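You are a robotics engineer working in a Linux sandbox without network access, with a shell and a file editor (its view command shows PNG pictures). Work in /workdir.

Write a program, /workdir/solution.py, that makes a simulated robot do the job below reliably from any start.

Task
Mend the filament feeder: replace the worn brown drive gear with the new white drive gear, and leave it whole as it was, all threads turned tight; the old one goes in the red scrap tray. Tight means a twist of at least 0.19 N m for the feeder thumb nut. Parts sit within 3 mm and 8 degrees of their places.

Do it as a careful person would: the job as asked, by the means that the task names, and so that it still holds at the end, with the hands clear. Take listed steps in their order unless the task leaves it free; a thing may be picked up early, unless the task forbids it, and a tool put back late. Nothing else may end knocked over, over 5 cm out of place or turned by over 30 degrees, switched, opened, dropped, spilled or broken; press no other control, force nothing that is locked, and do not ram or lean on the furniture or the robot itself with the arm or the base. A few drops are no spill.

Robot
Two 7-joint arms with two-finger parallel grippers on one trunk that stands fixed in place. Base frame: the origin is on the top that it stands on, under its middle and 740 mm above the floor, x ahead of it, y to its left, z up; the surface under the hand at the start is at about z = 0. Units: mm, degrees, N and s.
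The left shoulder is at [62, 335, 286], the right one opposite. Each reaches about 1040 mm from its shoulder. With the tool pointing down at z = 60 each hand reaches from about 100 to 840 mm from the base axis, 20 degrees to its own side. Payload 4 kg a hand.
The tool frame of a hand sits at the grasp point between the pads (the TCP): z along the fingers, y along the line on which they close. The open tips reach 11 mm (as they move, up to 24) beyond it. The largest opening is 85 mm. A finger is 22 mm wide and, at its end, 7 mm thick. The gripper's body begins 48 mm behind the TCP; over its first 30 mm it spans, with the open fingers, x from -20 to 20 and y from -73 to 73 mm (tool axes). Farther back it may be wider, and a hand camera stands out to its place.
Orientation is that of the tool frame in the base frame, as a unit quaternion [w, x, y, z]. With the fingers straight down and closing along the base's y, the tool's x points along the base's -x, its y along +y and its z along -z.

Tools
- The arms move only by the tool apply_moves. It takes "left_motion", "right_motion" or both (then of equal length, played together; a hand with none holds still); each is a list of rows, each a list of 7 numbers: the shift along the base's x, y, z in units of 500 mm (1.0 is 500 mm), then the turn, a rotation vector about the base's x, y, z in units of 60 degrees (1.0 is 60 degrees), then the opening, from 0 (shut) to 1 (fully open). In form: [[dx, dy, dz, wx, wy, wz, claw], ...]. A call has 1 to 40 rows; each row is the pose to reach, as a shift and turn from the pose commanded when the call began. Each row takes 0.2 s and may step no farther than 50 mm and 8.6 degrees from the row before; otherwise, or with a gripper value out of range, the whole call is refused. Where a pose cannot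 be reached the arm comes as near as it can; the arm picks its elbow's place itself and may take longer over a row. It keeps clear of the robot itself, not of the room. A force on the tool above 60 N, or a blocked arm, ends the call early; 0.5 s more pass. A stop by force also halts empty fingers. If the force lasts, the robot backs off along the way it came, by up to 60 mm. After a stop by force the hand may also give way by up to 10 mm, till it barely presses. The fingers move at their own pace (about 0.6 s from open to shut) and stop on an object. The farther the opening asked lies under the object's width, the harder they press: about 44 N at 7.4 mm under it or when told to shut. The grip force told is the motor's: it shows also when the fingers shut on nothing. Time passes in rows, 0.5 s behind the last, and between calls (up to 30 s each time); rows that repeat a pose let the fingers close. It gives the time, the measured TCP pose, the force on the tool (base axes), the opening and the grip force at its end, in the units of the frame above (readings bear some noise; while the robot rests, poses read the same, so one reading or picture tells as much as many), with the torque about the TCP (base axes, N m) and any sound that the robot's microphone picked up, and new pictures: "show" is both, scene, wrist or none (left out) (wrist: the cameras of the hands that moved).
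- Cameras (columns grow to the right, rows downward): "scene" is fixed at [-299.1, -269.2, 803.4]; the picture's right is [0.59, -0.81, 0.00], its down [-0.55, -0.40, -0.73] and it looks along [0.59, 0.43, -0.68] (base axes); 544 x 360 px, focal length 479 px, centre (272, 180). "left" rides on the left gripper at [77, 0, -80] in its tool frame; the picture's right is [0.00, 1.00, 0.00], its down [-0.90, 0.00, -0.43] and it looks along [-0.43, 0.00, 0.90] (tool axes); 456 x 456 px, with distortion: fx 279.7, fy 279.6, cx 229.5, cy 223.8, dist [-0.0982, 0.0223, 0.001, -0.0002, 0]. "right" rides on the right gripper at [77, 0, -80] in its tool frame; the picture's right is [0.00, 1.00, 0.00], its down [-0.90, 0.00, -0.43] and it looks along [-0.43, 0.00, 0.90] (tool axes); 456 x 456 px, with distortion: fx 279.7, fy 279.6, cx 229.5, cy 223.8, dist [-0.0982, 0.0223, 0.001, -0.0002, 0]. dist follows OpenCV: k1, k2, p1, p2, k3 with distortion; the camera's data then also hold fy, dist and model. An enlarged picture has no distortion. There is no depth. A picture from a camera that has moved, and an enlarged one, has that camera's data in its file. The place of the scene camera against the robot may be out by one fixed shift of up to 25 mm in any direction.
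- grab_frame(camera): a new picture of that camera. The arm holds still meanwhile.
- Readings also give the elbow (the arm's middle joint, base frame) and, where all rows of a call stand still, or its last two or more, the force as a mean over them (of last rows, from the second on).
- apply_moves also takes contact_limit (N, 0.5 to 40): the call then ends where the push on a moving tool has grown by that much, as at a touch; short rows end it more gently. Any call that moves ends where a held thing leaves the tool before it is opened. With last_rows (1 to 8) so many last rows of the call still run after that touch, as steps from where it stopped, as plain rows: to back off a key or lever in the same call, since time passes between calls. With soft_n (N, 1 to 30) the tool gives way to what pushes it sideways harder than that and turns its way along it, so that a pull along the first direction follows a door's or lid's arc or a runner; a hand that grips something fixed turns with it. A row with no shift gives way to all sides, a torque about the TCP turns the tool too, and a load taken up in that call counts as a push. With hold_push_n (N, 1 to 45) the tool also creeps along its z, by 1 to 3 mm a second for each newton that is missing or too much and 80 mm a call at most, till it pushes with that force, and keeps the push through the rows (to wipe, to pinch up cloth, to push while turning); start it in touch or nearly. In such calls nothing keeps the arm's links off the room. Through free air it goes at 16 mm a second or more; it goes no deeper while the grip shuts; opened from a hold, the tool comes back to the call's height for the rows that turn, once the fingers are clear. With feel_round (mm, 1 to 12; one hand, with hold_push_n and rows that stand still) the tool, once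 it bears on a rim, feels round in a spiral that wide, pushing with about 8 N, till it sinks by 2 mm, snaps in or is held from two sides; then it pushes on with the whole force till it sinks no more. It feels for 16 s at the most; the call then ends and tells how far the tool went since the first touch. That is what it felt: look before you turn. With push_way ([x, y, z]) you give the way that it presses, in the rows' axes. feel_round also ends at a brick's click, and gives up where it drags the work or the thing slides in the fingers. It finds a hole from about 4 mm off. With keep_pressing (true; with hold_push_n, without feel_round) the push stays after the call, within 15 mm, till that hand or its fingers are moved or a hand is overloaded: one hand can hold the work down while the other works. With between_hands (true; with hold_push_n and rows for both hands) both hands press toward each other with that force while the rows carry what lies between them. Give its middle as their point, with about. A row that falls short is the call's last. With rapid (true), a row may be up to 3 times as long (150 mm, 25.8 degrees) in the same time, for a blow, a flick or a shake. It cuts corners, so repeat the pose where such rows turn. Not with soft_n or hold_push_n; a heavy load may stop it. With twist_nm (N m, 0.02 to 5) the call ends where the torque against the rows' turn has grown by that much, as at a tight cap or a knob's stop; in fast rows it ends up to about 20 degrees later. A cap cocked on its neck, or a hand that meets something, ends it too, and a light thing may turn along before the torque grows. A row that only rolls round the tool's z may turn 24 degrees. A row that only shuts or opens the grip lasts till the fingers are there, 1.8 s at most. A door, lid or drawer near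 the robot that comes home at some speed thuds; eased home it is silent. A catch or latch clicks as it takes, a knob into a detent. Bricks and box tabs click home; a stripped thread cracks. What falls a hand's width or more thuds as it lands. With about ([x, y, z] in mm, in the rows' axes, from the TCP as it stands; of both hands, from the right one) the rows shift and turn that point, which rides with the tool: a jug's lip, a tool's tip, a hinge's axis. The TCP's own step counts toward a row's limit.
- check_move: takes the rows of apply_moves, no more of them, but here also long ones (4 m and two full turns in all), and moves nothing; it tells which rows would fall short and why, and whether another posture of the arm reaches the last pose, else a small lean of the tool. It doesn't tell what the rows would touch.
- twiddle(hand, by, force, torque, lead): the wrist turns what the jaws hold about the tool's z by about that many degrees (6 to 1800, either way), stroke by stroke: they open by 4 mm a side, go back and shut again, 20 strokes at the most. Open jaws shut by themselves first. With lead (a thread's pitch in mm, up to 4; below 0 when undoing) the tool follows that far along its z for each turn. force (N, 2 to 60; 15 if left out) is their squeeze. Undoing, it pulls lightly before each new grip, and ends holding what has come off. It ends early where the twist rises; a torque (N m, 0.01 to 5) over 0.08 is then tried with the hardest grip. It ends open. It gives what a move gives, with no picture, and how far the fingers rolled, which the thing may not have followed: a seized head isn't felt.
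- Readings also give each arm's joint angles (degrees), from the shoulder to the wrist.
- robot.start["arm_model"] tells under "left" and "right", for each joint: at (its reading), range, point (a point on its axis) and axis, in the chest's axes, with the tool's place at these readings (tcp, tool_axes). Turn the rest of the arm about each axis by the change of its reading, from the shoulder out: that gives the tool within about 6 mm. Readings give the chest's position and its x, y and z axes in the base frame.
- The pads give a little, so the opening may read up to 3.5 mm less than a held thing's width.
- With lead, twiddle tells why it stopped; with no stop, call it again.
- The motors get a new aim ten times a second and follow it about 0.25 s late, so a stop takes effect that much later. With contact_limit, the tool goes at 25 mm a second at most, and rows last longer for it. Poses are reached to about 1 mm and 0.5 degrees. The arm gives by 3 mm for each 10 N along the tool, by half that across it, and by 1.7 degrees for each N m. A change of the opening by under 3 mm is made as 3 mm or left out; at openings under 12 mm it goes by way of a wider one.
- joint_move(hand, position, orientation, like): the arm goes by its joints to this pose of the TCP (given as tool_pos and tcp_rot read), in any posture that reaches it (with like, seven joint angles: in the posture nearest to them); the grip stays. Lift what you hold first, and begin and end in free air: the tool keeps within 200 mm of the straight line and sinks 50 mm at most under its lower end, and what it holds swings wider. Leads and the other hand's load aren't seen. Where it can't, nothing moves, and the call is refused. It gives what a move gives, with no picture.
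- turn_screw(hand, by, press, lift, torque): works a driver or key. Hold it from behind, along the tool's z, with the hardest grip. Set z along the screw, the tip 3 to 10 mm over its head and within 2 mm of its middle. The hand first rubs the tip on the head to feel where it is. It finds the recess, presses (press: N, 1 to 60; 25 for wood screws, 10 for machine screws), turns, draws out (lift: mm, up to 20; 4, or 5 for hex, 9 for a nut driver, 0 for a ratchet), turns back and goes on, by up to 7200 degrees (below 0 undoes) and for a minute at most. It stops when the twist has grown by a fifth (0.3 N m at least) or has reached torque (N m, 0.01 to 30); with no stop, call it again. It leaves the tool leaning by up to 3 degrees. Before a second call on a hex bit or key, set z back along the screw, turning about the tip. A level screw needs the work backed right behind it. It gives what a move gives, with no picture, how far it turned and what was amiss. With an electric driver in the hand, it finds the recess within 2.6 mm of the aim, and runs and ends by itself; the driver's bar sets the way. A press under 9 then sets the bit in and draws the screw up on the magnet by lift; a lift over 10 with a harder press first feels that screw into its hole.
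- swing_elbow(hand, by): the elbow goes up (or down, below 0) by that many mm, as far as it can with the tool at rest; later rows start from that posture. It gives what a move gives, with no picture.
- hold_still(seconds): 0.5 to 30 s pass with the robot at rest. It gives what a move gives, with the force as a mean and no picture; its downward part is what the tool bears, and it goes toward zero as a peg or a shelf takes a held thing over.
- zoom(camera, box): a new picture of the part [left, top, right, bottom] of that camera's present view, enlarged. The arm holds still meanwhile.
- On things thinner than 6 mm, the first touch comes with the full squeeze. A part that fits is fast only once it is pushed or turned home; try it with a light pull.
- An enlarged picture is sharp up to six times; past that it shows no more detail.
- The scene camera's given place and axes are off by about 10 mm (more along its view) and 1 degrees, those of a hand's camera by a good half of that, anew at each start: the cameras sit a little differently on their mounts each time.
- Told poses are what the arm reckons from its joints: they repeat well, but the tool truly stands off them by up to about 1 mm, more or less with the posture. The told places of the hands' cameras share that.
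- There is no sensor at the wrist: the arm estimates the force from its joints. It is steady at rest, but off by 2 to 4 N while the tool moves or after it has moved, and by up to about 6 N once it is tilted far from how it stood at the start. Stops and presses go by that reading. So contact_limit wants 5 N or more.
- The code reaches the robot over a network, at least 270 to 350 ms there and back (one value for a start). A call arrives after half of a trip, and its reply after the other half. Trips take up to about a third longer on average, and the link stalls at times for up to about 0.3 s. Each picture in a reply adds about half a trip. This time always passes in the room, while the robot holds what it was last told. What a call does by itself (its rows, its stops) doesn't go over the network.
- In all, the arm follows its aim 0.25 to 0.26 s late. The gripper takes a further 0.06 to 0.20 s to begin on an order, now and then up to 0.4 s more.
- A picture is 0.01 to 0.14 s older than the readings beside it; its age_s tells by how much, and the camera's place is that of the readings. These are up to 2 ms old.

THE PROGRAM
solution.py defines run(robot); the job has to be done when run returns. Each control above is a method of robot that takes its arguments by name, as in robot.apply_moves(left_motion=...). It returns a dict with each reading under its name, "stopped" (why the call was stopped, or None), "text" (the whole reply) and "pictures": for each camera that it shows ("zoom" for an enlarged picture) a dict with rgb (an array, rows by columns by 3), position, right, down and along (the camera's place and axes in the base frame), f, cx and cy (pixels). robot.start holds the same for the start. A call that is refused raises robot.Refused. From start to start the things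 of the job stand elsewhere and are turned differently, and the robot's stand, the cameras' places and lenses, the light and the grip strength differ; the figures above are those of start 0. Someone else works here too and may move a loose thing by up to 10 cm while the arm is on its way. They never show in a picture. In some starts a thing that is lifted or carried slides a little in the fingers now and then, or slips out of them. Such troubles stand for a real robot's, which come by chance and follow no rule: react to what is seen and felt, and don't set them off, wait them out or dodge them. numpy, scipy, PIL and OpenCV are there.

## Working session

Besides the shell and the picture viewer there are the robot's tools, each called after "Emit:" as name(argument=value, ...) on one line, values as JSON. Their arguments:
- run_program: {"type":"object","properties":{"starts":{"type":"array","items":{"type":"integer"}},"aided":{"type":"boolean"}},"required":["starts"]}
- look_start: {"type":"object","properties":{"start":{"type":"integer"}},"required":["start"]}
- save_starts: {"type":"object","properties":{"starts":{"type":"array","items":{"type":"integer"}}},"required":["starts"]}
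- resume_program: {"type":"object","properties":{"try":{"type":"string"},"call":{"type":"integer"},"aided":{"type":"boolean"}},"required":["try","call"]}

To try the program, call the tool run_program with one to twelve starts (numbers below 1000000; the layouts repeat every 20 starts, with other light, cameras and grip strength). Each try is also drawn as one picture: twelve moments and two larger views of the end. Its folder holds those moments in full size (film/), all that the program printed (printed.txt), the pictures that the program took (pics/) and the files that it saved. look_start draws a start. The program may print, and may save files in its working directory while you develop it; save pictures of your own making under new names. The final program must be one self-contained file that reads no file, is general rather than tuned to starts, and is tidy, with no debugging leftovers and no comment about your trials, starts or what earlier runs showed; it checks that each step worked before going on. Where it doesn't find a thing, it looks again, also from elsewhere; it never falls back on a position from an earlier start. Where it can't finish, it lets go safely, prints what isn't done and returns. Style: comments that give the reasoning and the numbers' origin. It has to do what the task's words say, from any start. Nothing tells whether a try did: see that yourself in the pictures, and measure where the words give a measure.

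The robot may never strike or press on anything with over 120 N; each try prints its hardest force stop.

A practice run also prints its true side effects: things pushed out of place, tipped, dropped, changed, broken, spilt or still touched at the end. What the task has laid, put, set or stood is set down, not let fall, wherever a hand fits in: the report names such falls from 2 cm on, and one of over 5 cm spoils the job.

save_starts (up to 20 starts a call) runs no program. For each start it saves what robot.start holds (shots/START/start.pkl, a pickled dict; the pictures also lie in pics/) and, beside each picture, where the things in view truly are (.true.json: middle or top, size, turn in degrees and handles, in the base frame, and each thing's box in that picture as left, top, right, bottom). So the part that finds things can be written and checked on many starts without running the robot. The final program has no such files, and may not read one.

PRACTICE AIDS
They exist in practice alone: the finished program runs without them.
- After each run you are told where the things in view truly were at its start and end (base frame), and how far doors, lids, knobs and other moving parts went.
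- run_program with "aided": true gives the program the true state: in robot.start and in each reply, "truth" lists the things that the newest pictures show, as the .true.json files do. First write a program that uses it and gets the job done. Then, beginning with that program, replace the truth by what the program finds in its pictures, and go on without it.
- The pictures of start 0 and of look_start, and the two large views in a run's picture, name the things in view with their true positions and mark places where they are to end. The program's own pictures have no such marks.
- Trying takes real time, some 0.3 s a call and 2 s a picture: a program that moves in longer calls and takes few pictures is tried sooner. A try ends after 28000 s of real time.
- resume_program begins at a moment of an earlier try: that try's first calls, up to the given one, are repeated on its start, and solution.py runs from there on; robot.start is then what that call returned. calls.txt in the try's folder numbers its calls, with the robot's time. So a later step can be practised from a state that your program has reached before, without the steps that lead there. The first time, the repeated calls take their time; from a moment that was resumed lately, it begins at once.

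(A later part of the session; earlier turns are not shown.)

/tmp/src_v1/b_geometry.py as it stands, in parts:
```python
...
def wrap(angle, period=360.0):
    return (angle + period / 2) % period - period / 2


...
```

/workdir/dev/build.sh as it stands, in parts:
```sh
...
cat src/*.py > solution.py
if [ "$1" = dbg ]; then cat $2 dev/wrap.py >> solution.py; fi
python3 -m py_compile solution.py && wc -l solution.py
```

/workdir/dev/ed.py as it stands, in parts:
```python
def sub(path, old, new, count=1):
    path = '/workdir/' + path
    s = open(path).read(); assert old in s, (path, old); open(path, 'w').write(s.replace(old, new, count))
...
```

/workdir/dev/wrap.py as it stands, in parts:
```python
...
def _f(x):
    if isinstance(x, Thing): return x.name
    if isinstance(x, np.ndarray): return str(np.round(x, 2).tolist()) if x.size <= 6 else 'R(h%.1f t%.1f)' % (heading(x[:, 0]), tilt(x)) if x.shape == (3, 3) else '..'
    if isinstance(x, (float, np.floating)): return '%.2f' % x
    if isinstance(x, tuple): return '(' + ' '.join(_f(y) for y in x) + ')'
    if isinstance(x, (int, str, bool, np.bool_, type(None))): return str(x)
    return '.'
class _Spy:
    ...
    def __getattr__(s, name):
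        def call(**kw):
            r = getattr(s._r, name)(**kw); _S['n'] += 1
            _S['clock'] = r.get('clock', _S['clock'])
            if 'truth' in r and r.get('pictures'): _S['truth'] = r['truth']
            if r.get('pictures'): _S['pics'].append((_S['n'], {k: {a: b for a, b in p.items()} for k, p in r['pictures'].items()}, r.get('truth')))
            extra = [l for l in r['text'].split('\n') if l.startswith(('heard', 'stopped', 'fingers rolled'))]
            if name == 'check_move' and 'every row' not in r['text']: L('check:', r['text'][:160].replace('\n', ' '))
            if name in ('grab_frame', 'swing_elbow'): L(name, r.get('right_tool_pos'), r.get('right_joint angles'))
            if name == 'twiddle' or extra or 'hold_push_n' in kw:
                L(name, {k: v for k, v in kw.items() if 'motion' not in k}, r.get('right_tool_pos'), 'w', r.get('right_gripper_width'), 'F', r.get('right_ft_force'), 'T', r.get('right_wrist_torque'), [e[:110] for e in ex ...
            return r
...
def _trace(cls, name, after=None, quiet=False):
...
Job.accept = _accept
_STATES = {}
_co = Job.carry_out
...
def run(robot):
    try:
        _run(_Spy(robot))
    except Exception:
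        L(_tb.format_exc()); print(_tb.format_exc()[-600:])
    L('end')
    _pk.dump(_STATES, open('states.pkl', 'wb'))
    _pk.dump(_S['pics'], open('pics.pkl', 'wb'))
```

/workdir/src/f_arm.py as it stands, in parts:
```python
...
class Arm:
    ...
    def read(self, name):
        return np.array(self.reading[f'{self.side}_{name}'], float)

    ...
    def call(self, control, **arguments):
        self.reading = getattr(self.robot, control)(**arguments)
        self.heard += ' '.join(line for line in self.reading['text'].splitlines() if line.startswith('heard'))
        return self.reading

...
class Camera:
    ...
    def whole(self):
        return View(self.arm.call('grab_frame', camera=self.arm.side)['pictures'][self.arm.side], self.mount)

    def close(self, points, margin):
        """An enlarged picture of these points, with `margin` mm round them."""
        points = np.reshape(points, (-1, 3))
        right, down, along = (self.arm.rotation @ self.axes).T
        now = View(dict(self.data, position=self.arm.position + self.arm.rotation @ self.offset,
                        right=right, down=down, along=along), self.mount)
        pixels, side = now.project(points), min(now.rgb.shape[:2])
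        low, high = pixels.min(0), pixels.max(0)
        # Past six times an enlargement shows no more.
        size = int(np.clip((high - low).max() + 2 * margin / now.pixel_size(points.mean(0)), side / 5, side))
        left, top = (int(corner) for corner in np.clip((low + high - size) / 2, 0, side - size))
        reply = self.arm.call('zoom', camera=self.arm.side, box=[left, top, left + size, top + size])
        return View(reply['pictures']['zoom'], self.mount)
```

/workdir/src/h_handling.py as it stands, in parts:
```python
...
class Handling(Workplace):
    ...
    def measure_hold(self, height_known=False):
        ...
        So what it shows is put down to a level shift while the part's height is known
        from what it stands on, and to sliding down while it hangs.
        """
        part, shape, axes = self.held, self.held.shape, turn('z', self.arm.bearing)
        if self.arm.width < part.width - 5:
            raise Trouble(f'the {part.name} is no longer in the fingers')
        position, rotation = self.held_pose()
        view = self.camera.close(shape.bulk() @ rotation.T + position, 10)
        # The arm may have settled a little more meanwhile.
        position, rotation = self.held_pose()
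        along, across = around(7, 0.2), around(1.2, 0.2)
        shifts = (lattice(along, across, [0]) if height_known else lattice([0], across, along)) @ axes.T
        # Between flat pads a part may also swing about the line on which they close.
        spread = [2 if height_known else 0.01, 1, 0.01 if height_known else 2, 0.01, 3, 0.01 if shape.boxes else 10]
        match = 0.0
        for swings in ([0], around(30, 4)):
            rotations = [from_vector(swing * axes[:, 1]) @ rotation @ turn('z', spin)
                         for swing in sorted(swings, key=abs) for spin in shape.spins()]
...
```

Emit:
run_program(starts=[2,3,5,9,10,13,15,16], aided=true)

```text
start 2: the program ran to its end; ended at 7 s after 6 calls; force stops 0; side effects: none; picture: runs/021_start2/film.png
truly, at the start (base frame, mm): new white drive gear middle [378.0, 126.0, 16.0], turned -60.0 degrees; orange gear cover middle [235.0, 200.0, 80.0], turned -90.0 degrees; feeder thumb nut middle [235.0, 272.0, 86.0], turned -90.0 degrees; feeder thumb nut middle [235.0, 128.0, 86.0], turned -90.0 degrees; yellow feed wheel middle [235.0, 220.0, 94.0], turned -90.0 degrees; worn brown drive gear middle [235.0, 180.0, 50.0], turned -90.0 degrees; red scrap tray inside top [350.0, -200.0, 4.0], turned -90.0 degrees; gear peg middle [344.0, 88.0, 9.0], turned -94.0 degrees; leaflet middle [599.0, 253.0, 133.0], turned -97.0 degrees; red scrap tray middle [350.0, -200.0, 14.0], turned -90.0 degrees
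truly, at the end (base frame, mm): new white drive gear middle [378.0, 126.0, 16.0], turned -60.0 degrees; orange gear cover middle [235.0, 200.0, 80.0], turned -90.0 degrees; feeder thumb nut middle [235.0, 272.0, 86.0], turned -90.0 degrees; feeder thumb nut middle [235.0, 128.0, 86.0], turned -90.0 degrees; yellow feed wheel middle [235.0, 220.0, 94.0], turned -90.0 degrees; worn brown drive gear middle [235.0, 180.0, 50.0], turned -90.0 degrees; red scrap tray inside top [350.0, -200.0, 4.0], turned -90.0 degrees; red scrap tray middle [350.0, -200.0, 14.0], turned -90.0 degrees
guesses = self.survey(second_round), []
                     ~~~~~~~~~~~^^^^^^^^^^^^^^
  File "solution.py", line 1495, in g
    try: r = f(self, *a, **k)
             ~^^^^^^^^^^^^^^^
  File "solution.py", line 854, in survey
    self.arm.tidy_elbow()
    ~~~~~~~~~~~~~~~~~~~^^
  File "solution.py", line 670, in tidy_elbow
    if abs(self.read('joint angles')[2]) > 50:
           ~~~~~~~~~^^^^^^^^^^^^^^^^
  File "solution.py", line 559, in read
    return np.array(self.reading[f'{self.side}_{name}'], float)
                    ~~~~~~~~~~~~^^^^^^^^^^^^^^^^^^^^^^^
KeyError: 'right_joint angles'

start 3: the program ran to its end; ended at 7 s after 5 calls; force stops 0; side effects: none; picture: runs/021_start3/film.png
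truly, at the start (base frame, mm): steel pinion middle [235.0, 170.0, 46.0], turned -72.0 degrees; new white drive gear middle [359.0, 104.0, 16.0], turned 159.0 degrees; orange gear cover middle [235.0, 150.0, 80.0], turned -90.0 degrees; feeder thumb nut middle [235.0, 222.0, 86.0], turned -90.0 degrees; feeder thumb nut middle [235.0, 78.0, 86.0], turned -90.0 degrees; yellow feed wheel middle [235.0, 170.0, 94.0], turned -90.0 degrees; worn brown drive gear middle [235.0, 130.0, 50.0], turned -90.0 degrees; red scrap tray inside top [350.0, -250.0, 4.0], turned -90.0 degrees; leaflet middle [619.0, 287.0, 133.0], turned -101.0 degrees; gear peg middle [230.0, -50.0, 9.0], turned -90.0 degrees; red scrap tray middle [350.0, -250.0, 14.0], turned -90.0 degrees
truly, at the end (base frame, mm): steel pinion middle [235.0, 170.0, 46.0], turned -72.0 degrees; new white drive gear middle [359.0, 104.0, 16.0], turned 159.0 degrees; orange gear cover middle [235.0, 150.0, 80.0], turned -90.0 degrees; feeder thumb nut middle [235.0, 222.0, 86.0], turned -90.0 degrees; feeder thumb nut middle [235.0, 78.0, 86.0], turned -90.0 degrees; yellow feed wheel middle [235.0, 170.0, 94.0], turned -90.0 degrees; worn brown drive gear middle [235.0, 130.0, 50.0], turned -90.0 degrees; red scrap tray inside top [350.0, -250.0, 4.0], turned -90.0 degrees; red scrap tray middle [350.0, -250.0, 14.0], turned -90.0 degrees
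guesses = self.survey(second_round), []
                     ~~~~~~~~~~~^^^^^^^^^^^^^^
  File "solution.py", line 1495, in g
    try: r = f(self, *a, **k)
             ~^^^^^^^^^^^^^^^
  File "solution.py", line 854, in survey
    self.arm.tidy_elbow()
    ~~~~~~~~~~~~~~~~~~~^^
  File "solution.py", line 670, in tidy_elbow
    if abs(self.read('joint angles')[2]) > 50:
           ~~~~~~~~~^^^^^^^^^^^^^^^^
  File "solution.py", line 559, in read
    return np.array(self.reading[f'{self.side}_{name}'], float)
                    ~~~~~~~~~~~~^^^^^^^^^^^^^^^^^^^^^^^
KeyError: 'right_joint angles'

start 5: the program ran to its end; ended at 8 s after 5 calls; force stops 0; side effects: none; picture: runs/021_start5/film.png
truly, at the start (base frame, mm): steel pinion middle [135.0, 70.0, 46.0], turned -72.0 degrees; new white drive gear middle [213.0, -134.0, 16.0], turned -152.0 degrees; orange gear cover middle [135.0, 50.0, 80.0], turned -90.0 degrees; feeder thumb nut middle [135.0, 122.0, 86.0], turned -90.0 degrees; feeder thumb nut middle [135.0, -22.0, 86.0], turned -90.0 degrees; yellow feed wheel middle [135.0, 70.0, 94.0], turned -90.0 degrees; worn brown drive gear middle [135.0, 30.0, 50.0], turned -90.0 degrees; red scrap tray inside top [250.0, -350.0, 4.0], turned -90.0 degrees; leaflet middle [492.0, -65.0, 133.0], turned -80.0 degrees; gear peg middle [130.0, -150.0, 9.0], turned -90.0 degrees
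truly, at the end (base frame, mm): steel pinion middle [135.0, 70.0, 46.0], turned -72.0 degrees; new white drive gear middle [213.0, -134.0, 16.0], turned -152.0 degrees; orange gear cover middle [135.0, 50.0, 80.0], turned -90.0 degrees; feeder thumb nut middle [135.0, 122.0, 86.0], turned -90.0 degrees; feeder thumb nut middle [135.0, -22.0, 86.0], turned -90.0 degrees; yellow feed wheel middle [135.0, 70.0, 94.0], turned -90.0 degrees; worn brown drive gear middle [135.0, 30.0, 50.0], turned -90.0 degrees; red scrap tray inside top [250.0, -350.0, 4.0], turned -90.0 degrees; red scrap tray middle [250.0, -350.0, 14.0], turned -90.0 degrees; leaflet middle [492.0, -65.0, 133.0], turned -80.0 degrees
guesses = self.survey(second_round), []
                     ~~~~~~~~~~~^^^^^^^^^^^^^^
  File "solution.py", line 1495, in g
    try: r = f(self, *a, **k)
             ~^^^^^^^^^^^^^^^
  File "solution.py", line 854, in survey
    self.arm.tidy_elbow()
    ~~~~~~~~~~~~~~~~~~~^^
  File "solution.py", line 670, in tidy_elbow
    if abs(self.read('joint angles')[2]) > 50:
           ~~~~~~~~~^^^^^^^^^^^^^^^^
  File "solution.py", line 559, in read
    return np.array(self.reading[f'{self.side}_{name}'], float)
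                    ~~~~~~~~~~~~^^^^^^^^^^^^^^^^^^^^^^^
KeyError: 'right_joint angles'

start 9: the program ran to its end; ended at 9 s after 6 calls; force stops 0; side effects: none; picture: runs/021_start9/film.png
truly, at the start (base frame, mm): new white drive gear middle [369.0, 38.0, 16.0], turned -13.0 degrees; orange gear cover middle [235.0, 200.0, 80.0], turned -90.0 degrees; feeder thumb nut middle [235.0, 272.0, 86.0], turned -90.0 degrees; feeder thumb nut middle [235.0, 128.0, 86.0], turned -90.0 degrees; yellow feed wheel middle [235.0, 220.0, 94.0], turned -90.0 degrees; worn brown drive gear middle [235.0, 180.0, 50.0], turned -90.0 degrees; red scrap tray inside top [350.0, -200.0, 4.0], turned -90.0 degrees; leaflet middle [528.0, 311.0, 133.0], turned -90.0 degrees; gear peg middle [230.0, 0.0, 9.0], turned -90.0 degrees; red scrap tray middle [350.0, -200.0, 14.0], turned -90.0 degrees
truly, at the end (base frame, mm): new white drive gear middle [369.0, 38.0, 16.0], turned -13.0 degrees; orange gear cover middle [235.0, 200.0, 80.0], turned -90.0 degrees; feeder thumb nut middle [235.0, 272.0, 86.0], turned -90.0 degrees; feeder thumb nut middle [235.0, 128.0, 86.0], turned -90.0 degrees; yellow feed wheel middle [235.0, 220.0, 94.0], turned -90.0 degrees; worn brown drive gear middle [235.0, 180.0, 50.0], turned -90.0 degrees; red scrap tray inside top [350.0, -200.0, 4.0], turned -90.0 degrees; red scrap tray middle [350.0, -200.0, 14.0], turned -90.0 degrees; leaflet middle [528.0, 311.0, 133.0], turned -90.0 degrees
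guesses = self.survey(second_round), []
                     ~~~~~~~~~~~^^^^^^^^^^^^^^
  File "solution.py", line 1495, in g
    try: r = f(self, *a, **k)
             ~^^^^^^^^^^^^^^^
  File "solution.py", line 854, in survey
    self.arm.tidy_elbow()
    ~~~~~~~~~~~~~~~~~~~^^
  File "solution.py", line 670, in tidy_elbow
    if abs(self.read('joint angles')[2]) > 50:
           ~~~~~~~~~^^^^^^^^^^^^^^^^
  File "solution.py", line 559, in read
    return np.array(self.reading[f'{self.side}_{name}'], float)
                    ~~~~~~~~~~~~^^^^^^^^^^^^^^^^^^^^^^^
KeyError: 'right_joint angles'

start 10: the program ran to its end; ended at 8 s after 6 calls; force stops 0; side effects: none; picture: runs/021_start10/film.png
truly, at the start (base frame, mm): new white drive gear middle [105.0, 29.0, 16.0], turned 107.0 degrees; orange gear cover middle [235.0, 150.0, 80.0], turned -90.0 degrees; feeder thumb nut middle [235.0, 222.0, 86.0], turned -90.0 degrees; feeder thumb nut middle [235.0, 78.0, 86.0], turned -90.0 degrees; yellow feed wheel middle [235.0, 170.0, 94.0], turned -90.0 degrees; worn brown drive gear middle [235.0, 130.0, 50.0], turned -90.0 degrees; red scrap tray inside top [350.0, -250.0, 4.0], turned -90.0 degrees; leaflet middle [602.0, 94.0, 133.0], turned -95.0 degrees; gear peg middle [230.0, -50.0, 9.0], turned -90.0 degrees; red scrap tray middle [350.0, -250.0, 14.0], turned -90.0 degrees
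truly, at the end (base frame, mm): new white drive gear middle [105.0, 29.0, 16.0], turned 107.0 degrees; orange gear cover middle [235.0, 150.0, 80.0], turned -90.0 degrees; feeder thumb nut middle [235.0, 222.0, 86.0], turned -90.0 degrees; feeder thumb nut middle [235.0, 78.0, 86.0], turned -90.0 degrees; yellow feed wheel middle [235.0, 170.0, 94.0], turned -90.0 degrees; worn brown drive gear middle [235.0, 130.0, 50.0], turned -90.0 degrees; red scrap tray inside top [350.0, -250.0, 4.0], turned -90.0 degrees; red scrap tray middle [350.0, -250.0, 14.0], turned -90.0 degrees
guesses = self.survey(second_round), []
                     ~~~~~~~~~~~^^^^^^^^^^^^^^
  File "solution.py", line 1495, in g
    try: r = f(self, *a, **k)
             ~^^^^^^^^^^^^^^^
  File "solution.py", line 854, in survey
    self.arm.tidy_elbow()
    ~~~~~~~~~~~~~~~~~~~^^
  File "solution.py", line 670, in tidy_elbow
    if abs(self.read('joint angles')[2]) > 50:
           ~~~~~~~~~^^^^^^^^^^^^^^^^
  File "solution.py", line 559, in read
    return np.array(self.reading[f'{self.side}_{name}'], float)
                    ~~~~~~~~~~~~^^^^^^^^^^^^^^^^^^^^^^^
KeyError: 'right_joint angles'

start 13: the program ran to its end; ended at 9 s after 6 calls; force stops 0; side effects: none; picture: runs/021_start13/film.png
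truly, at the start (base frame, mm): new white drive gear middle [107.0, 72.0, 16.0], turned -142.0 degrees; orange gear cover middle [235.0, 150.0, 80.0], turned -90.0 degrees; feeder thumb nut middle [235.0, 222.0, 86.0], turned -90.0 degrees; feeder thumb nut middle [235.0, 78.0, 86.0], turned -90.0 degrees; yellow feed wheel middle [235.0, 170.0, 94.0], turned -90.0 degrees; worn brown drive gear middle [235.0, 130.0, 50.0], turned -90.0 degrees; red scrap tray inside top [350.0, -250.0, 4.0], turned -90.0 degrees; leaflet middle [576.0, 273.0, 133.0], turned -83.0 degrees; gear peg middle [230.0, -50.0, 9.0], turned -90.0 degrees; red scrap tray middle [350.0, -250.0, 14.0], turned -90.0 degrees
truly, at the end (base frame, mm): new white drive gear middle [107.0, 72.0, 16.0], turned -142.0 degrees; orange gear cover middle [235.0, 150.0, 80.0], turned -90.0 degrees; feeder thumb nut middle [235.0, 222.0, 86.0], turned -90.0 degrees; feeder thumb nut middle [235.0, 78.0, 86.0], turned -90.0 degrees; yellow feed wheel middle [235.0, 170.0, 94.0], turned -90.0 degrees; worn brown drive gear middle [235.0, 130.0, 50.0], turned -90.0 degrees; red scrap tray inside top [350.0, -250.0, 4.0], turned -90.0 degrees; red scrap tray middle [350.0, -250.0, 14.0], turned -90.0 degrees
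guesses = self.survey(second_round), []
                     ~~~~~~~~~~~^^^^^^^^^^^^^^
  File "solution.py", line 1495, in g
    try: r = f(self, *a, **k)
             ~^^^^^^^^^^^^^^^
  File "solution.py", line 854, in survey
    self.arm.tidy_elbow()
    ~~~~~~~~~~~~~~~~~~~^^
  File "solution.py", line 670, in tidy_elbow
    if abs(self.read('joint angles')[2]) > 50:
           ~~~~~~~~~^^^^^^^^^^^^^^^^
  File "solution.py", line 559, in read
    return np.array(self.reading[f'{self.side}_{name}'], float)
                    ~~~~~~~~~~~~^^^^^^^^^^^^^^^^^^^^^^^
KeyError: 'right_joint angles'

start 15: the program ran to its end; ended at 8 s after 6 calls; force stops 0; side effects: none; picture: runs/021_start15/film.png
truly, at the start (base frame, mm): new white drive gear middle [85.0, 112.0, 16.0], turned 77.0 degrees; orange gear cover middle [185.0, 200.0, 80.0], turned -90.0 degrees; feeder thumb nut middle [185.0, 272.0, 86.0], turned -90.0 degrees; feeder thumb nut middle [185.0, 128.0, 86.0], turned -90.0 degrees; yellow feed wheel middle [185.0, 220.0, 94.0], turned -90.0 degrees; worn brown drive gear middle [185.0, 180.0, 50.0], turned -90.0 degrees; red scrap tray inside top [300.0, -200.0, 4.0], turned -90.0 degrees; leaflet middle [486.0, 123.0, 133.0], turned -81.0 degrees; gear peg middle [180.0, 0.0, 9.0], turned -90.0 degrees; red scrap tray middle [300.0, -200.0, 14.0], turned -90.0 degrees
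truly, at the end (base frame, mm): new white drive gear middle [85.0, 112.0, 16.0], turned 77.0 degrees; orange gear cover middle [185.0, 200.0, 80.0], turned -90.0 degrees; feeder thumb nut middle [185.0, 272.0, 86.0], turned -90.0 degrees; feeder thumb nut middle [185.0, 128.0, 86.0], turned -90.0 degrees; yellow feed wheel middle [185.0, 220.0, 94.0], turned -90.0 degrees; worn brown drive gear middle [185.0, 180.0, 50.0], turned -90.0 degrees; red scrap tray inside top [300.0, -200.0, 4.0], turned -90.0 degrees; red scrap tray middle [300.0, -200.0, 14.0], turned -90.0 degrees
guesses = self.survey(second_round), []
                     ~~~~~~~~~~~^^^^^^^^^^^^^^
  File "solution.py", line 1495, in g
    try: r = f(self, *a, **k)
             ~^^^^^^^^^^^^^^^
  File "solution.py", line 854, in survey
    self.arm.tidy_elbow()
    ~~~~~~~~~~~~~~~~~~~^^
  File "solution.py", line 670, in tidy_elbow
    if abs(self.read('joint angles')[2]) > 50:
           ~~~~~~~~~^^^^^^^^^^^^^^^^
  File "solution.py", line 559, in read
    return np.array(self.reading[f'{self.side}_{name}'], float)
                    ~~~~~~~~~~~~^^^^^^^^^^^^^^^^^^^^^^^
KeyError: 'right_joint angles'

start 16: the program ran to its end; ended at 9 s after 5 calls; force stops 0; side effects: none; picture: runs/021_start16/film.png
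truly, at the start (base frame, mm): new white drive gear middle [92.0, -124.0, 16.0], turned -34.0 degrees; orange gear cover middle [235.0, 50.0, 80.0], turned -90.0 degrees; feeder thumb nut middle [235.0, 122.0, 86.0], turned -90.0 degrees; feeder thumb nut middle [235.0, -22.0, 86.0], turned -90.0 degrees; yellow feed wheel middle [235.0, 70.0, 94.0], turned -90.0 degrees; worn brown drive gear middle [235.0, 30.0, 50.0], turned -90.0 degrees; red scrap tray inside top [350.0, -350.0, 4.0], turned -90.0 degrees; leaflet middle [578.0, 128.0, 133.0], turned -92.0 degrees; red scrap tray middle [350.0, -350.0, 14.0], turned -90.0 degrees; gear peg middle [230.0, -150.0, 9.0], turned -90.0 degrees
truly, at the end (base frame, mm): new white drive gear middle [92.0, -124.0, 16.0], turned -34.0 degrees; orange gear cover middle [235.0, 50.0, 80.0], turned -90.0 degrees; feeder thumb nut middle [235.0, 122.0, 86.0], turned -90.0 degrees; feeder thumb nut middle [235.0, -22.0, 86.0], turned -90.0 degrees; yellow feed wheel middle [235.0, 70.0, 94.0], turned -90.0 degrees; worn brown drive gear middle [235.0, 30.0, 50.0], turned -90.0 degrees; red scrap tray inside top [350.0, -350.0, 4.0], turned -90.0 degrees; red scrap tray middle [350.0, -350.0, 14.0], turned -90.0 degrees; gear peg middle [230.0, -150.0, 9.0], turned -90.0 degrees
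guesses = self.survey(second_round), []
                     ~~~~~~~~~~~^^^^^^^^^^^^^^
  File "solution.py", line 1495, in g
    try: r = f(self, *a, **k)
             ~^^^^^^^^^^^^^^^
  File "solution.py", line 854, in survey
    self.arm.tidy_elbow()
    ~~~~~~~~~~~~~~~~~~~^^
  File "solution.py", line 670, in tidy_elbow
    if abs(self.read('joint angles')[2]) > 50:
           ~~~~~~~~~^^^^^^^^^^^^^^^^
  File "solution.py", line 559, in read
    return np.array(self.reading[f'{self.side}_{name}'], float)
                    ~~~~~~~~~~~~^^^^^^^^^^^^^^^^^^^^^^^
KeyError: 'right_joint angles'
```

```bash
cd /workdir; python3 - <<'EOF'
exec(open('dev/ed.py').read())
d, e, f, g, h = ('src/d_parts.py', 'src/e_bench.py', 'src/f_arm.py', 'src/g_workplace.py', 'src/h_handling.py')
sub(f, "self.arm.call('grab_frame', camera=self.arm.side)", "self.arm.robot.grab_frame(camera=self.arm.side)")
sub(f, "self.arm.call('zoom', camera=self.arm.side, box", "self.arm.robot.zoom(camera=self.arm.side, box")
sub(f, "        points = np.reshape(points, (-1, 3))\n", "        # The arm creeps by half a millimetre after a move; picture and reading have to agree.\n        self.arm.call('hold_still', seconds=0.5)\n        points = np.reshape(points, (-1, 3))\n")
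sub(h, "        # The arm may have settled a little more meanwhile.\n", "        # The arm has settled a little meanwhile.\n")
sub('dev/wrap.py', "if name in ('grab_frame', 'swing_elbow')", "if name in ('swing_elbow',)")
sub('dev/wrap.py', "print(_tb.format_exc()[-600:])", "print(_tb.format_exc()[-100:])")
sub('dev/wrap.py', "_STATES = {}", "_trace(Camera, 'whole', lambda s, r: '%s %s' % (_f(s.arm.position), s.arm.read('joint angles').round().tolist()), True)\n_STATES = {}")
EOF
dev/build.sh dbg /tmp/only0.py
```

```text
1565 solution.py
```

Emit:
run_program(starts=[2,3,5,15], aided=true)

```text
start 2: the program ran to its end; ended at 121 s after 89 calls; force stops 0; side effects: none; picture: runs/022_start2/film.png
truly, at the start (base frame, mm): new white drive gear middle [378.0, 126.0, 16.0], turned -60.0 degrees; orange gear cover middle [235.0, 200.0, 80.0], turned -90.0 degrees; feeder thumb nut middle [235.0, 272.0, 86.0], turned -90.0 degrees; feeder thumb nut middle [235.0, 128.0, 86.0], turned -90.0 degrees; yellow feed wheel middle [235.0, 220.0, 94.0], turned -90.0 degrees; worn brown drive gear middle [235.0, 180.0, 50.0], turned -90.0 degrees; red scrap tray inside top [350.0, -200.0, 4.0], turned -90.0 degrees; gear peg middle [344.0, 88.0, 9.0], turned -94.0 degrees; leaflet middle [599.0, 253.0, 133.0], turned -97.0 degrees; red scrap tray middle [350.0, -200.0, 14.0], turned -90.0 degrees
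truly, at the end (base frame, mm): new white drive gear middle [378.0, 126.0, 16.0], turned -60.0 degrees; orange gear cover middle [235.0, 200.0, 80.0], turned -90.0 degrees; feeder thumb nut middle [235.0, 272.0, 86.0], turned -90.0 degrees; feeder thumb nut middle [235.0, 128.0, 86.0], turned -90.0 degrees; yellow feed wheel middle [350.0, 221.0, 10.0], turned -90.0 degrees; worn brown drive gear middle [235.0, 180.0, 50.0], turned -90.0 degrees; red scrap tray inside top [350.0, -200.0, 4.0], turned -90.0 degrees; gear peg middle [344.0, 88.0, 9.0], turned -94.0 degrees; leaflet middle [599.0, 253.0, 133.0], turned -97.0 degrees
The feeder is mended and the old gear is in the scrap tray.

start 3: the program ran to its end; ended at 119 s after 86 calls; force stops 0; side effects: none; picture: runs/022_start3/film.png
truly, at the start (base frame, mm): steel pinion middle [235.0, 170.0, 46.0], turned -72.0 degrees; new white drive gear middle [359.0, 104.0, 16.0], turned 159.0 degrees; orange gear cover middle [235.0, 150.0, 80.0], turned -90.0 degrees; feeder thumb nut middle [235.0, 222.0, 86.0], turned -90.0 degrees; feeder thumb nut middle [235.0, 78.0, 86.0], turned -90.0 degrees; yellow feed wheel middle [235.0, 170.0, 94.0], turned -90.0 degrees; worn brown drive gear middle [235.0, 130.0, 50.0], turned -90.0 degrees; red scrap tray inside top [350.0, -250.0, 4.0], turned -90.0 degrees; leaflet middle [619.0, 287.0, 133.0], turned -101.0 degrees; gear peg middle [230.0, -50.0, 9.0], turned -90.0 degrees; red scrap tray middle [350.0, -250.0, 14.0], turned -90.0 degrees
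truly, at the end (base frame, mm): steel pinion middle [235.0, 170.0, 46.0], turned -72.0 degrees; new white drive gear middle [359.0, 104.0, 16.0], turned 159.0 degrees; orange gear cover middle [235.0, 150.0, 80.0], turned -90.0 degrees; feeder thumb nut middle [235.0, 222.0, 86.0], turned -90.0 degrees; feeder thumb nut middle [235.0, 78.0, 86.0], turned -90.0 degrees; yellow feed wheel middle [120.0, 171.0, 10.0], turned -90.0 degrees; worn brown drive gear middle [235.0, 130.0, 50.0], turned -90.0 degrees; red scrap tray inside top [350.0, -250.0, 4.0], turned -90.0 degrees; gear peg middle [230.0, -50.0, 9.0], turned -90.0 degrees
The feeder is mended and the old gear is in the scrap tray.

start 5: the program ran to its end; ended at 108 s after 86 calls; force stops 0; side effects: none; picture: runs/022_start5/film.png
truly, at the start (base frame, mm): steel pinion middle [135.0, 70.0, 46.0], turned -72.0 degrees; new white drive gear middle [213.0, -134.0, 16.0], turned -152.0 degrees; orange gear cover middle [135.0, 50.0, 80.0], turned -90.0 degrees; feeder thumb nut middle [135.0, 122.0, 86.0], turned -90.0 degrees; feeder thumb nut middle [135.0, -22.0, 86.0], turned -90.0 degrees; yellow feed wheel middle [135.0, 70.0, 94.0], turned -90.0 degrees; worn brown drive gear middle [135.0, 30.0, 50.0], turned -90.0 degrees; red scrap tray inside top [250.0, -350.0, 4.0], turned -90.0 degrees; leaflet middle [492.0, -65.0, 133.0], turned -80.0 degrees; gear peg middle [130.0, -150.0, 9.0], turned -90.0 degrees
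truly, at the end (base frame, mm): steel pinion middle [135.0, 70.0, 46.0], turned -72.0 degrees; new white drive gear middle [213.0, -134.0, 16.0], turned -152.0 degrees; orange gear cover middle [135.0, 50.0, 80.0], turned -90.0 degrees; feeder thumb nut middle [135.0, 122.0, 86.0], turned -90.0 degrees; feeder thumb nut middle [135.0, -22.0, 86.0], turned -90.0 degrees; yellow feed wheel middle [250.0, 70.0, 10.0], turned -90.0 degrees; worn brown drive gear middle [135.0, 30.0, 50.0], turned -90.0 degrees; red scrap tray inside top [250.0, -350.0, 4.0], turned -90.0 degrees; leaflet middle [492.0, -65.0, 133.0], turned -80.0 degrees; gear peg middle [130.0, -150.0, 9.0], turned -90.0 degrees
The feeder is mended and the old gear is in the scrap tray.

start 15: the program ran to its end; ended at 117 s after 88 calls; force stops 0; side effects: none; picture: runs/022_start15/film.png
truly, at the start (base frame, mm): new white drive gear middle [85.0, 112.0, 16.0], turned 77.0 degrees; orange gear cover middle [185.0, 200.0, 80.0], turned -90.0 degrees; feeder thumb nut middle [185.0, 272.0, 86.0], turned -90.0 degrees; feeder thumb nut middle [185.0, 128.0, 86.0], turned -90.0 degrees; yellow feed wheel middle [185.0, 220.0, 94.0], turned -90.0 degrees; worn brown drive gear middle [185.0, 180.0, 50.0], turned -90.0 degrees; red scrap tray inside top [300.0, -200.0, 4.0], turned -90.0 degrees; leaflet middle [486.0, 123.0, 133.0], turned -81.0 degrees; gear peg middle [180.0, 0.0, 9.0], turned -90.0 degrees; red scrap tray middle [300.0, -200.0, 14.0], turned -90.0 degrees
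truly, at the end (base frame, mm): new white drive gear middle [85.0, 112.0, 16.0], turned 77.0 degrees; orange gear cover middle [185.0, 200.0, 80.0], turned -90.0 degrees; feeder thumb nut middle [185.0, 272.0, 86.0], turned -90.0 degrees; feeder thumb nut middle [185.0, 128.0, 86.0], turned -90.0 degrees; yellow feed wheel middle [301.0, 141.0, 10.0], turned -90.0 degrees; worn brown drive gear middle [185.0, 180.0, 50.0], turned -90.0 degrees; red scrap tray inside top [300.0, -200.0, 4.0], turned -90.0 degrees; leaflet middle [486.0, 123.0, 133.0], turned -81.0 degrees; gear peg middle [180.0, 0.0, 9.0], turned -90.0 degrees; red scrap tray middle [300.0, -200.0, 14.0], turned -90.0 degrees
The feeder is mended and the old gear is in the scrap tray.
```

```bash
cd /workdir; ls; ls dev src; wc -l src/*.py; ls -t runs 2>/dev/null | head
```

```text
__pycache__
dev
pics
runs
shots
solution.py
src
start0
dev:
base.py
build.sh
c1.py
c2.py
e1.py
e10.py
e11.py
e12.py
e13.py
e2.py
e3.py
e4.py
e5.py
e6.py
e7.py
e8.py
e9.py
ed.py
lib.py
m1.py
m2.py
m3.py
m4.py
m5.py
maps.py
mont.py
mount0.npy
resume.py
t1.py
t2.py
t3.py
t4.py
t5.py
t6.py
t7.py
wrap.py
x1.py

src:
a_head.py
b_geometry.py
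c_view.py
d_parts.py
e_bench.py
f_arm.py
g_workplace.py
h_handling.py
i_job.py
    8 src/a_head.py
   98 src/b_geometry.py
  127 src/c_view.py
  159 src/d_parts.py
  113 src/e_bench.py
  208 src/f_arm.py
  330 src/g_workplace.py
  168 src/h_handling.py
  245 src/i_job.py
 1456 total
022_start2
022_start3
022_start15
022_start5
021_start10
021_start15
021_start9
021_start13
021_start16
021_start5
```

```bash
cd /workdir; cat src/a_head.py src/b_geometry.py src/c_view.py
```

```text
import math

import cv2
import numpy as np
from scipy import ndimage
from scipy.optimize import least_squares
from scipy.spatial.transform import Rotation



# ---------------------------------------------------------------------------
# Geometry (mm and degrees throughout)
# ---------------------------------------------------------------------------

UP = np.array([0.0, 0.0, 1.0])


def turn(axis, degrees):
    return Rotation.from_euler(axis, degrees, degrees=True).as_matrix()


def from_vector(degrees):
    return Rotation.from_rotvec(degrees, degrees=True).as_matrix()


def to_vector(rotation):
    return Rotation.from_matrix(rotation).as_rotvec(degrees=True)


def wrap(angle, period=360.0):
    return (angle + period / 2) % period - period / 2


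def heading(vector):
    return math.degrees(math.atan2(vector[1], vector[0]))


def tilt(rotation):
    """How far a thing's z axis leans from the upright."""
    return math.degrees(math.acos(np.clip(rotation[2, 2], -1, 1)))


def at_height(point, z):
    return np.array([point[0], point[1], z], float)


def gap(a, b):
    """Level distance of two points."""
    return math.hypot(a[0] - b[0], a[1] - b[1])


def around(reach, step):
    """Evenly spaced values from -reach to reach, zero among them."""
    count = math.ceil(reach / step)
    return np.arange(-count, count + 1) * step


def lattice(xs, ys, zs):
    """All combinations, as rows of x, y, z."""
    return np.stack(np.meshgrid(xs, ys, zs, indexing='ij'), -1).reshape(-1, 3).astype(float)


class Edges:
    """A wire model: points on a thing's edges, each with its edge's direction."""

    def __init__(self, points, tangents):
        self.points, self.tangents = np.asarray(points, float), np.asarray(tangents, float)

    def __add__(self, other):
        return Edges(np.vstack([self.points, other.points]), np.vstack([self.tangents, other.tangents]))

    def placed(self, position, rotation=np.eye(3)):
        return Edges(self.points @ rotation.T + position, self.tangents @ rotation.T)

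    def repeated(self, count):
        """With copies of itself evenly round the z axis."""
        return joined([self.placed(0, turn('z', 360 * k / count)) for k in range(count)])

    def only(self, keep):
        return Edges(self.points[keep], self.tangents[keep])


def joined(models):
    return sum(models[1:], models[0])


def ring(radius, z, x=0.0, count=32, flutes=0, depth=0.0):
    """A level circle, or with `flutes` a wave of that many crests that swings by `depth` about it."""
    a = np.arange(count) * 2 * math.pi / count
    outward, onward = np.c_[np.cos(a), np.sin(a), 0 * a], np.c_[-np.sin(a), np.cos(a), 0 * a]
    radii = (radius + depth * np.cos(flutes * a))[:, None]
    tangents = radii * onward - (depth * flutes * np.sin(flutes * a))[:, None] * outward
    return Edges(radii * outward + [x, 0, z], tangents / np.linalg.norm(tangents, axis=1, keepdims=True))


def line(start, end, spacing=3.0):
    start, end = np.array(start, float), np.array(end, float)
    length = np.linalg.norm(end - start)
    count = max(1, round(length / spacing))
    share = (np.arange(count) + 0.5) / count
    return Edges(start + share[:, None] * (end - start), np.tile((end - start) / length, (count, 1)))


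def frame(length, width, z):
    x, y = length / 2, width / 2
    return (line((-x, y, z), (x, y, z)) + line((x, -y, z), (x, y, z))).repeated(2)


# ---------------------------------------------------------------------------
# Pictures
# ---------------------------------------------------------------------------

def sample(image, pixels):
    """Bilinear values at pixel places [..., 2]; zero outside the picture."""
    flat = pixels.reshape(-1, 2).astype(np.float32)
    count = len(flat)
    flat = np.vstack([flat, np.zeros((-count % 1024, 2), np.float32)]).reshape(-1, 1024, 2)
    values = cv2.remap(image, flat, None, cv2.INTER_LINEAR)
    return values.reshape(-1, *image.shape[2:])[:count].reshape(*pixels.shape[:-1], *image.shape[2:])


class View:
    """A hand camera's picture, with the camera's true place.

    `mount` is the camera's error on its mount, in its own axes: a shift in mm
    and a rotation vector in degrees.
    """

    def __init__(self, picture, mount):
        self.picture = picture
        self.rgb = np.ascontiguousarray(picture['rgb'])
        self.told_axes = np.column_stack([picture['right'], picture['down'], picture['along']])
        self.focal = np.array([picture['f'], picture.get('fy', picture['f'])])
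        # The camera data count from a pixel's corner, arrays from its middle.
        self.centre = np.array([picture['cx'], picture['cy']]) - 0.5
        self.lens = picture.get('dist')
        self._tensor = None
        self.remount(mount)

    def remount(self, mount):
        self.axes = self.told_axes @ from_vector(mount[3:6])
        self.position = np.asarray(self.picture['position']) + self.told_axes @ mount[:3]

    def project(self, points):
        local = (np.asarray(points, float) - self.position) @ self.axes
        flat = local[..., :2] / np.maximum(local[..., 2:], 1.0)
        if self.lens is not None:
            k1, k2, p1, p2, k3 = self.lens
            x, y = flat[..., 0], flat[..., 1]
            r2 = np.minimum(x * x + y * y, 4.0)
            radial = 1 + r2 * (k1 + r2 * (k2 + r2 * k3))
            flat = np.stack([x * radial + 2 * p1 * x * y + p2 * (r2 + 2 * x * x),
                             y * radial + p1 * (r2 + 2 * y * y) + 2 * p2 * x * y], -1)
        return flat * self.focal + self.centre

    def inside(self, pixels, margin=2):
        rows, columns = self.rgb.shape[:2]
        return ((pixels >= margin) & (pixels <= [columns - 1 - margin, rows - 1 - margin])).all(-1)

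    def pixel_size(self, point):
        """mm that one pixel spans at this point."""
        return float((np.asarray(point) - self.position) @ self.axes[:, 2]) / self.focal[0]

    def trace(self, edges):
        """Where a wire model lies in the picture, and its normals there."""
        pixels = self.project(edges.points)
        along = self.project(edges.points + 0.1 * edges.tangents) - pixels
        along /= np.linalg.norm(along, axis=1, keepdims=True) + 1e-9
        return pixels, np.c_[-along[:, 1], along[:, 0]]

    def gradients(self):
        """Each colour's slope to the right and downward, in grey levels a pixel."""
        # The root evens out the contrast of black and of white parts.
        image = cv2.GaussianBlur(16 * np.sqrt(self.rgb.astype(np.float32) + 8), (0, 0), 0.8)
        return cv2.Sobel(image, cv2.CV_32F, 1, 0, scale=1 / 8), cv2.Sobel(image, cv2.CV_32F, 0, 1, scale=1 / 8)

    def edge_strength(self, pixels, normals):
        """The colour slope across `normals` less the slope along them."""
        if self._tensor is None:
            dx, dy = self.gradients()
            self._tensor = np.dstack([(dx * dx).mean(2), (dx * dy).mean(2), (dy * dy).mean(2)])
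        xx, xy, yy = np.moveaxis(sample(self._tensor, pixels), -1, 0)
        nx, ny = normals[..., 0], normals[..., 1]
        across = np.maximum(xx * nx * nx + 2 * xy * nx * ny + yy * ny * ny, 0)
        return np.maximum(np.sqrt(across) - np.sqrt(np.maximum(xx + yy - across, 0)), 0)

    def match(self, edges, shifts=np.zeros((1, 3))):
        """How well a wire model lies on edges, from 0 to 1, at each of these shifts."""
        _, normals = self.trace(edges)
        scores = []
        for part in np.array_split(shifts, 1 + len(shifts) // 2000):
            strength = self.edge_strength(self.project(edges.points + part[:, None]), normals)
            # Saturation keeps a few strong edges from outvoting a whole faint outline.
            scores.append((strength / (strength + 4.0)).mean(1))
        return np.concatenate(scores)

    def search(self, edges, reach):
        """The level shift, within `reach` mm, that lays a wire model best on the picture."""
        step = 1.4 * self.pixel_size(edges.points.mean(0))
        shifts = lattice(around(reach, step), around(reach, step), [0])
        return shifts[self.match(edges, shifts).argmax()]

    def nearest_edges(self, edges, window):
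        """For each model point the edge within `window` pixels: place, normal and weight."""
        pixels, normals = self.trace(edges)
        offsets = np.arange(-window, window + 0.01, 0.25)
        strength = self.edge_strength(pixels[:, None] + offsets[:, None] * normals[:, None], normals[:, None])
        strength = ndimage.gaussian_filter1d(strength, 1.5, axis=1, mode='nearest')
        best = strength.argmax(1)
        peak = strength[np.arange(len(best)), best]
        found = (best > 0) & (best < len(offsets) - 1) & self.inside(pixels)
        return pixels + offsets[best, None] * normals, normals, found * peak / (peak + 4.0)


def fit_edges(model, start, spread, windows=(4, 3, 2, 2)):
    """Least-squares fit of wire models to pictures.

    `model(values)` gives a list of (view, edges). `spread` says how far each
    value is likely to lie from `start`; it only holds those values that the
    pictures leave open.
    """
    start = np.array(start, float)
    values = start.copy()
    for window in windows:
        targets = [view.nearest_edges(edges, window) for view, edges in model(values)]

        def misses(trial):
            parts = [weight * ((view.project(edges.points) - place) * normal).sum(1)
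                     for (view, edges), (place, normal, weight) in zip(model(trial), targets)]
            return np.concatenate(parts + [(trial - start) / spread])

        values = least_squares(misses, values, loss='soft_l1', f_scale=0.4, max_nfev=12).x
    return values
```

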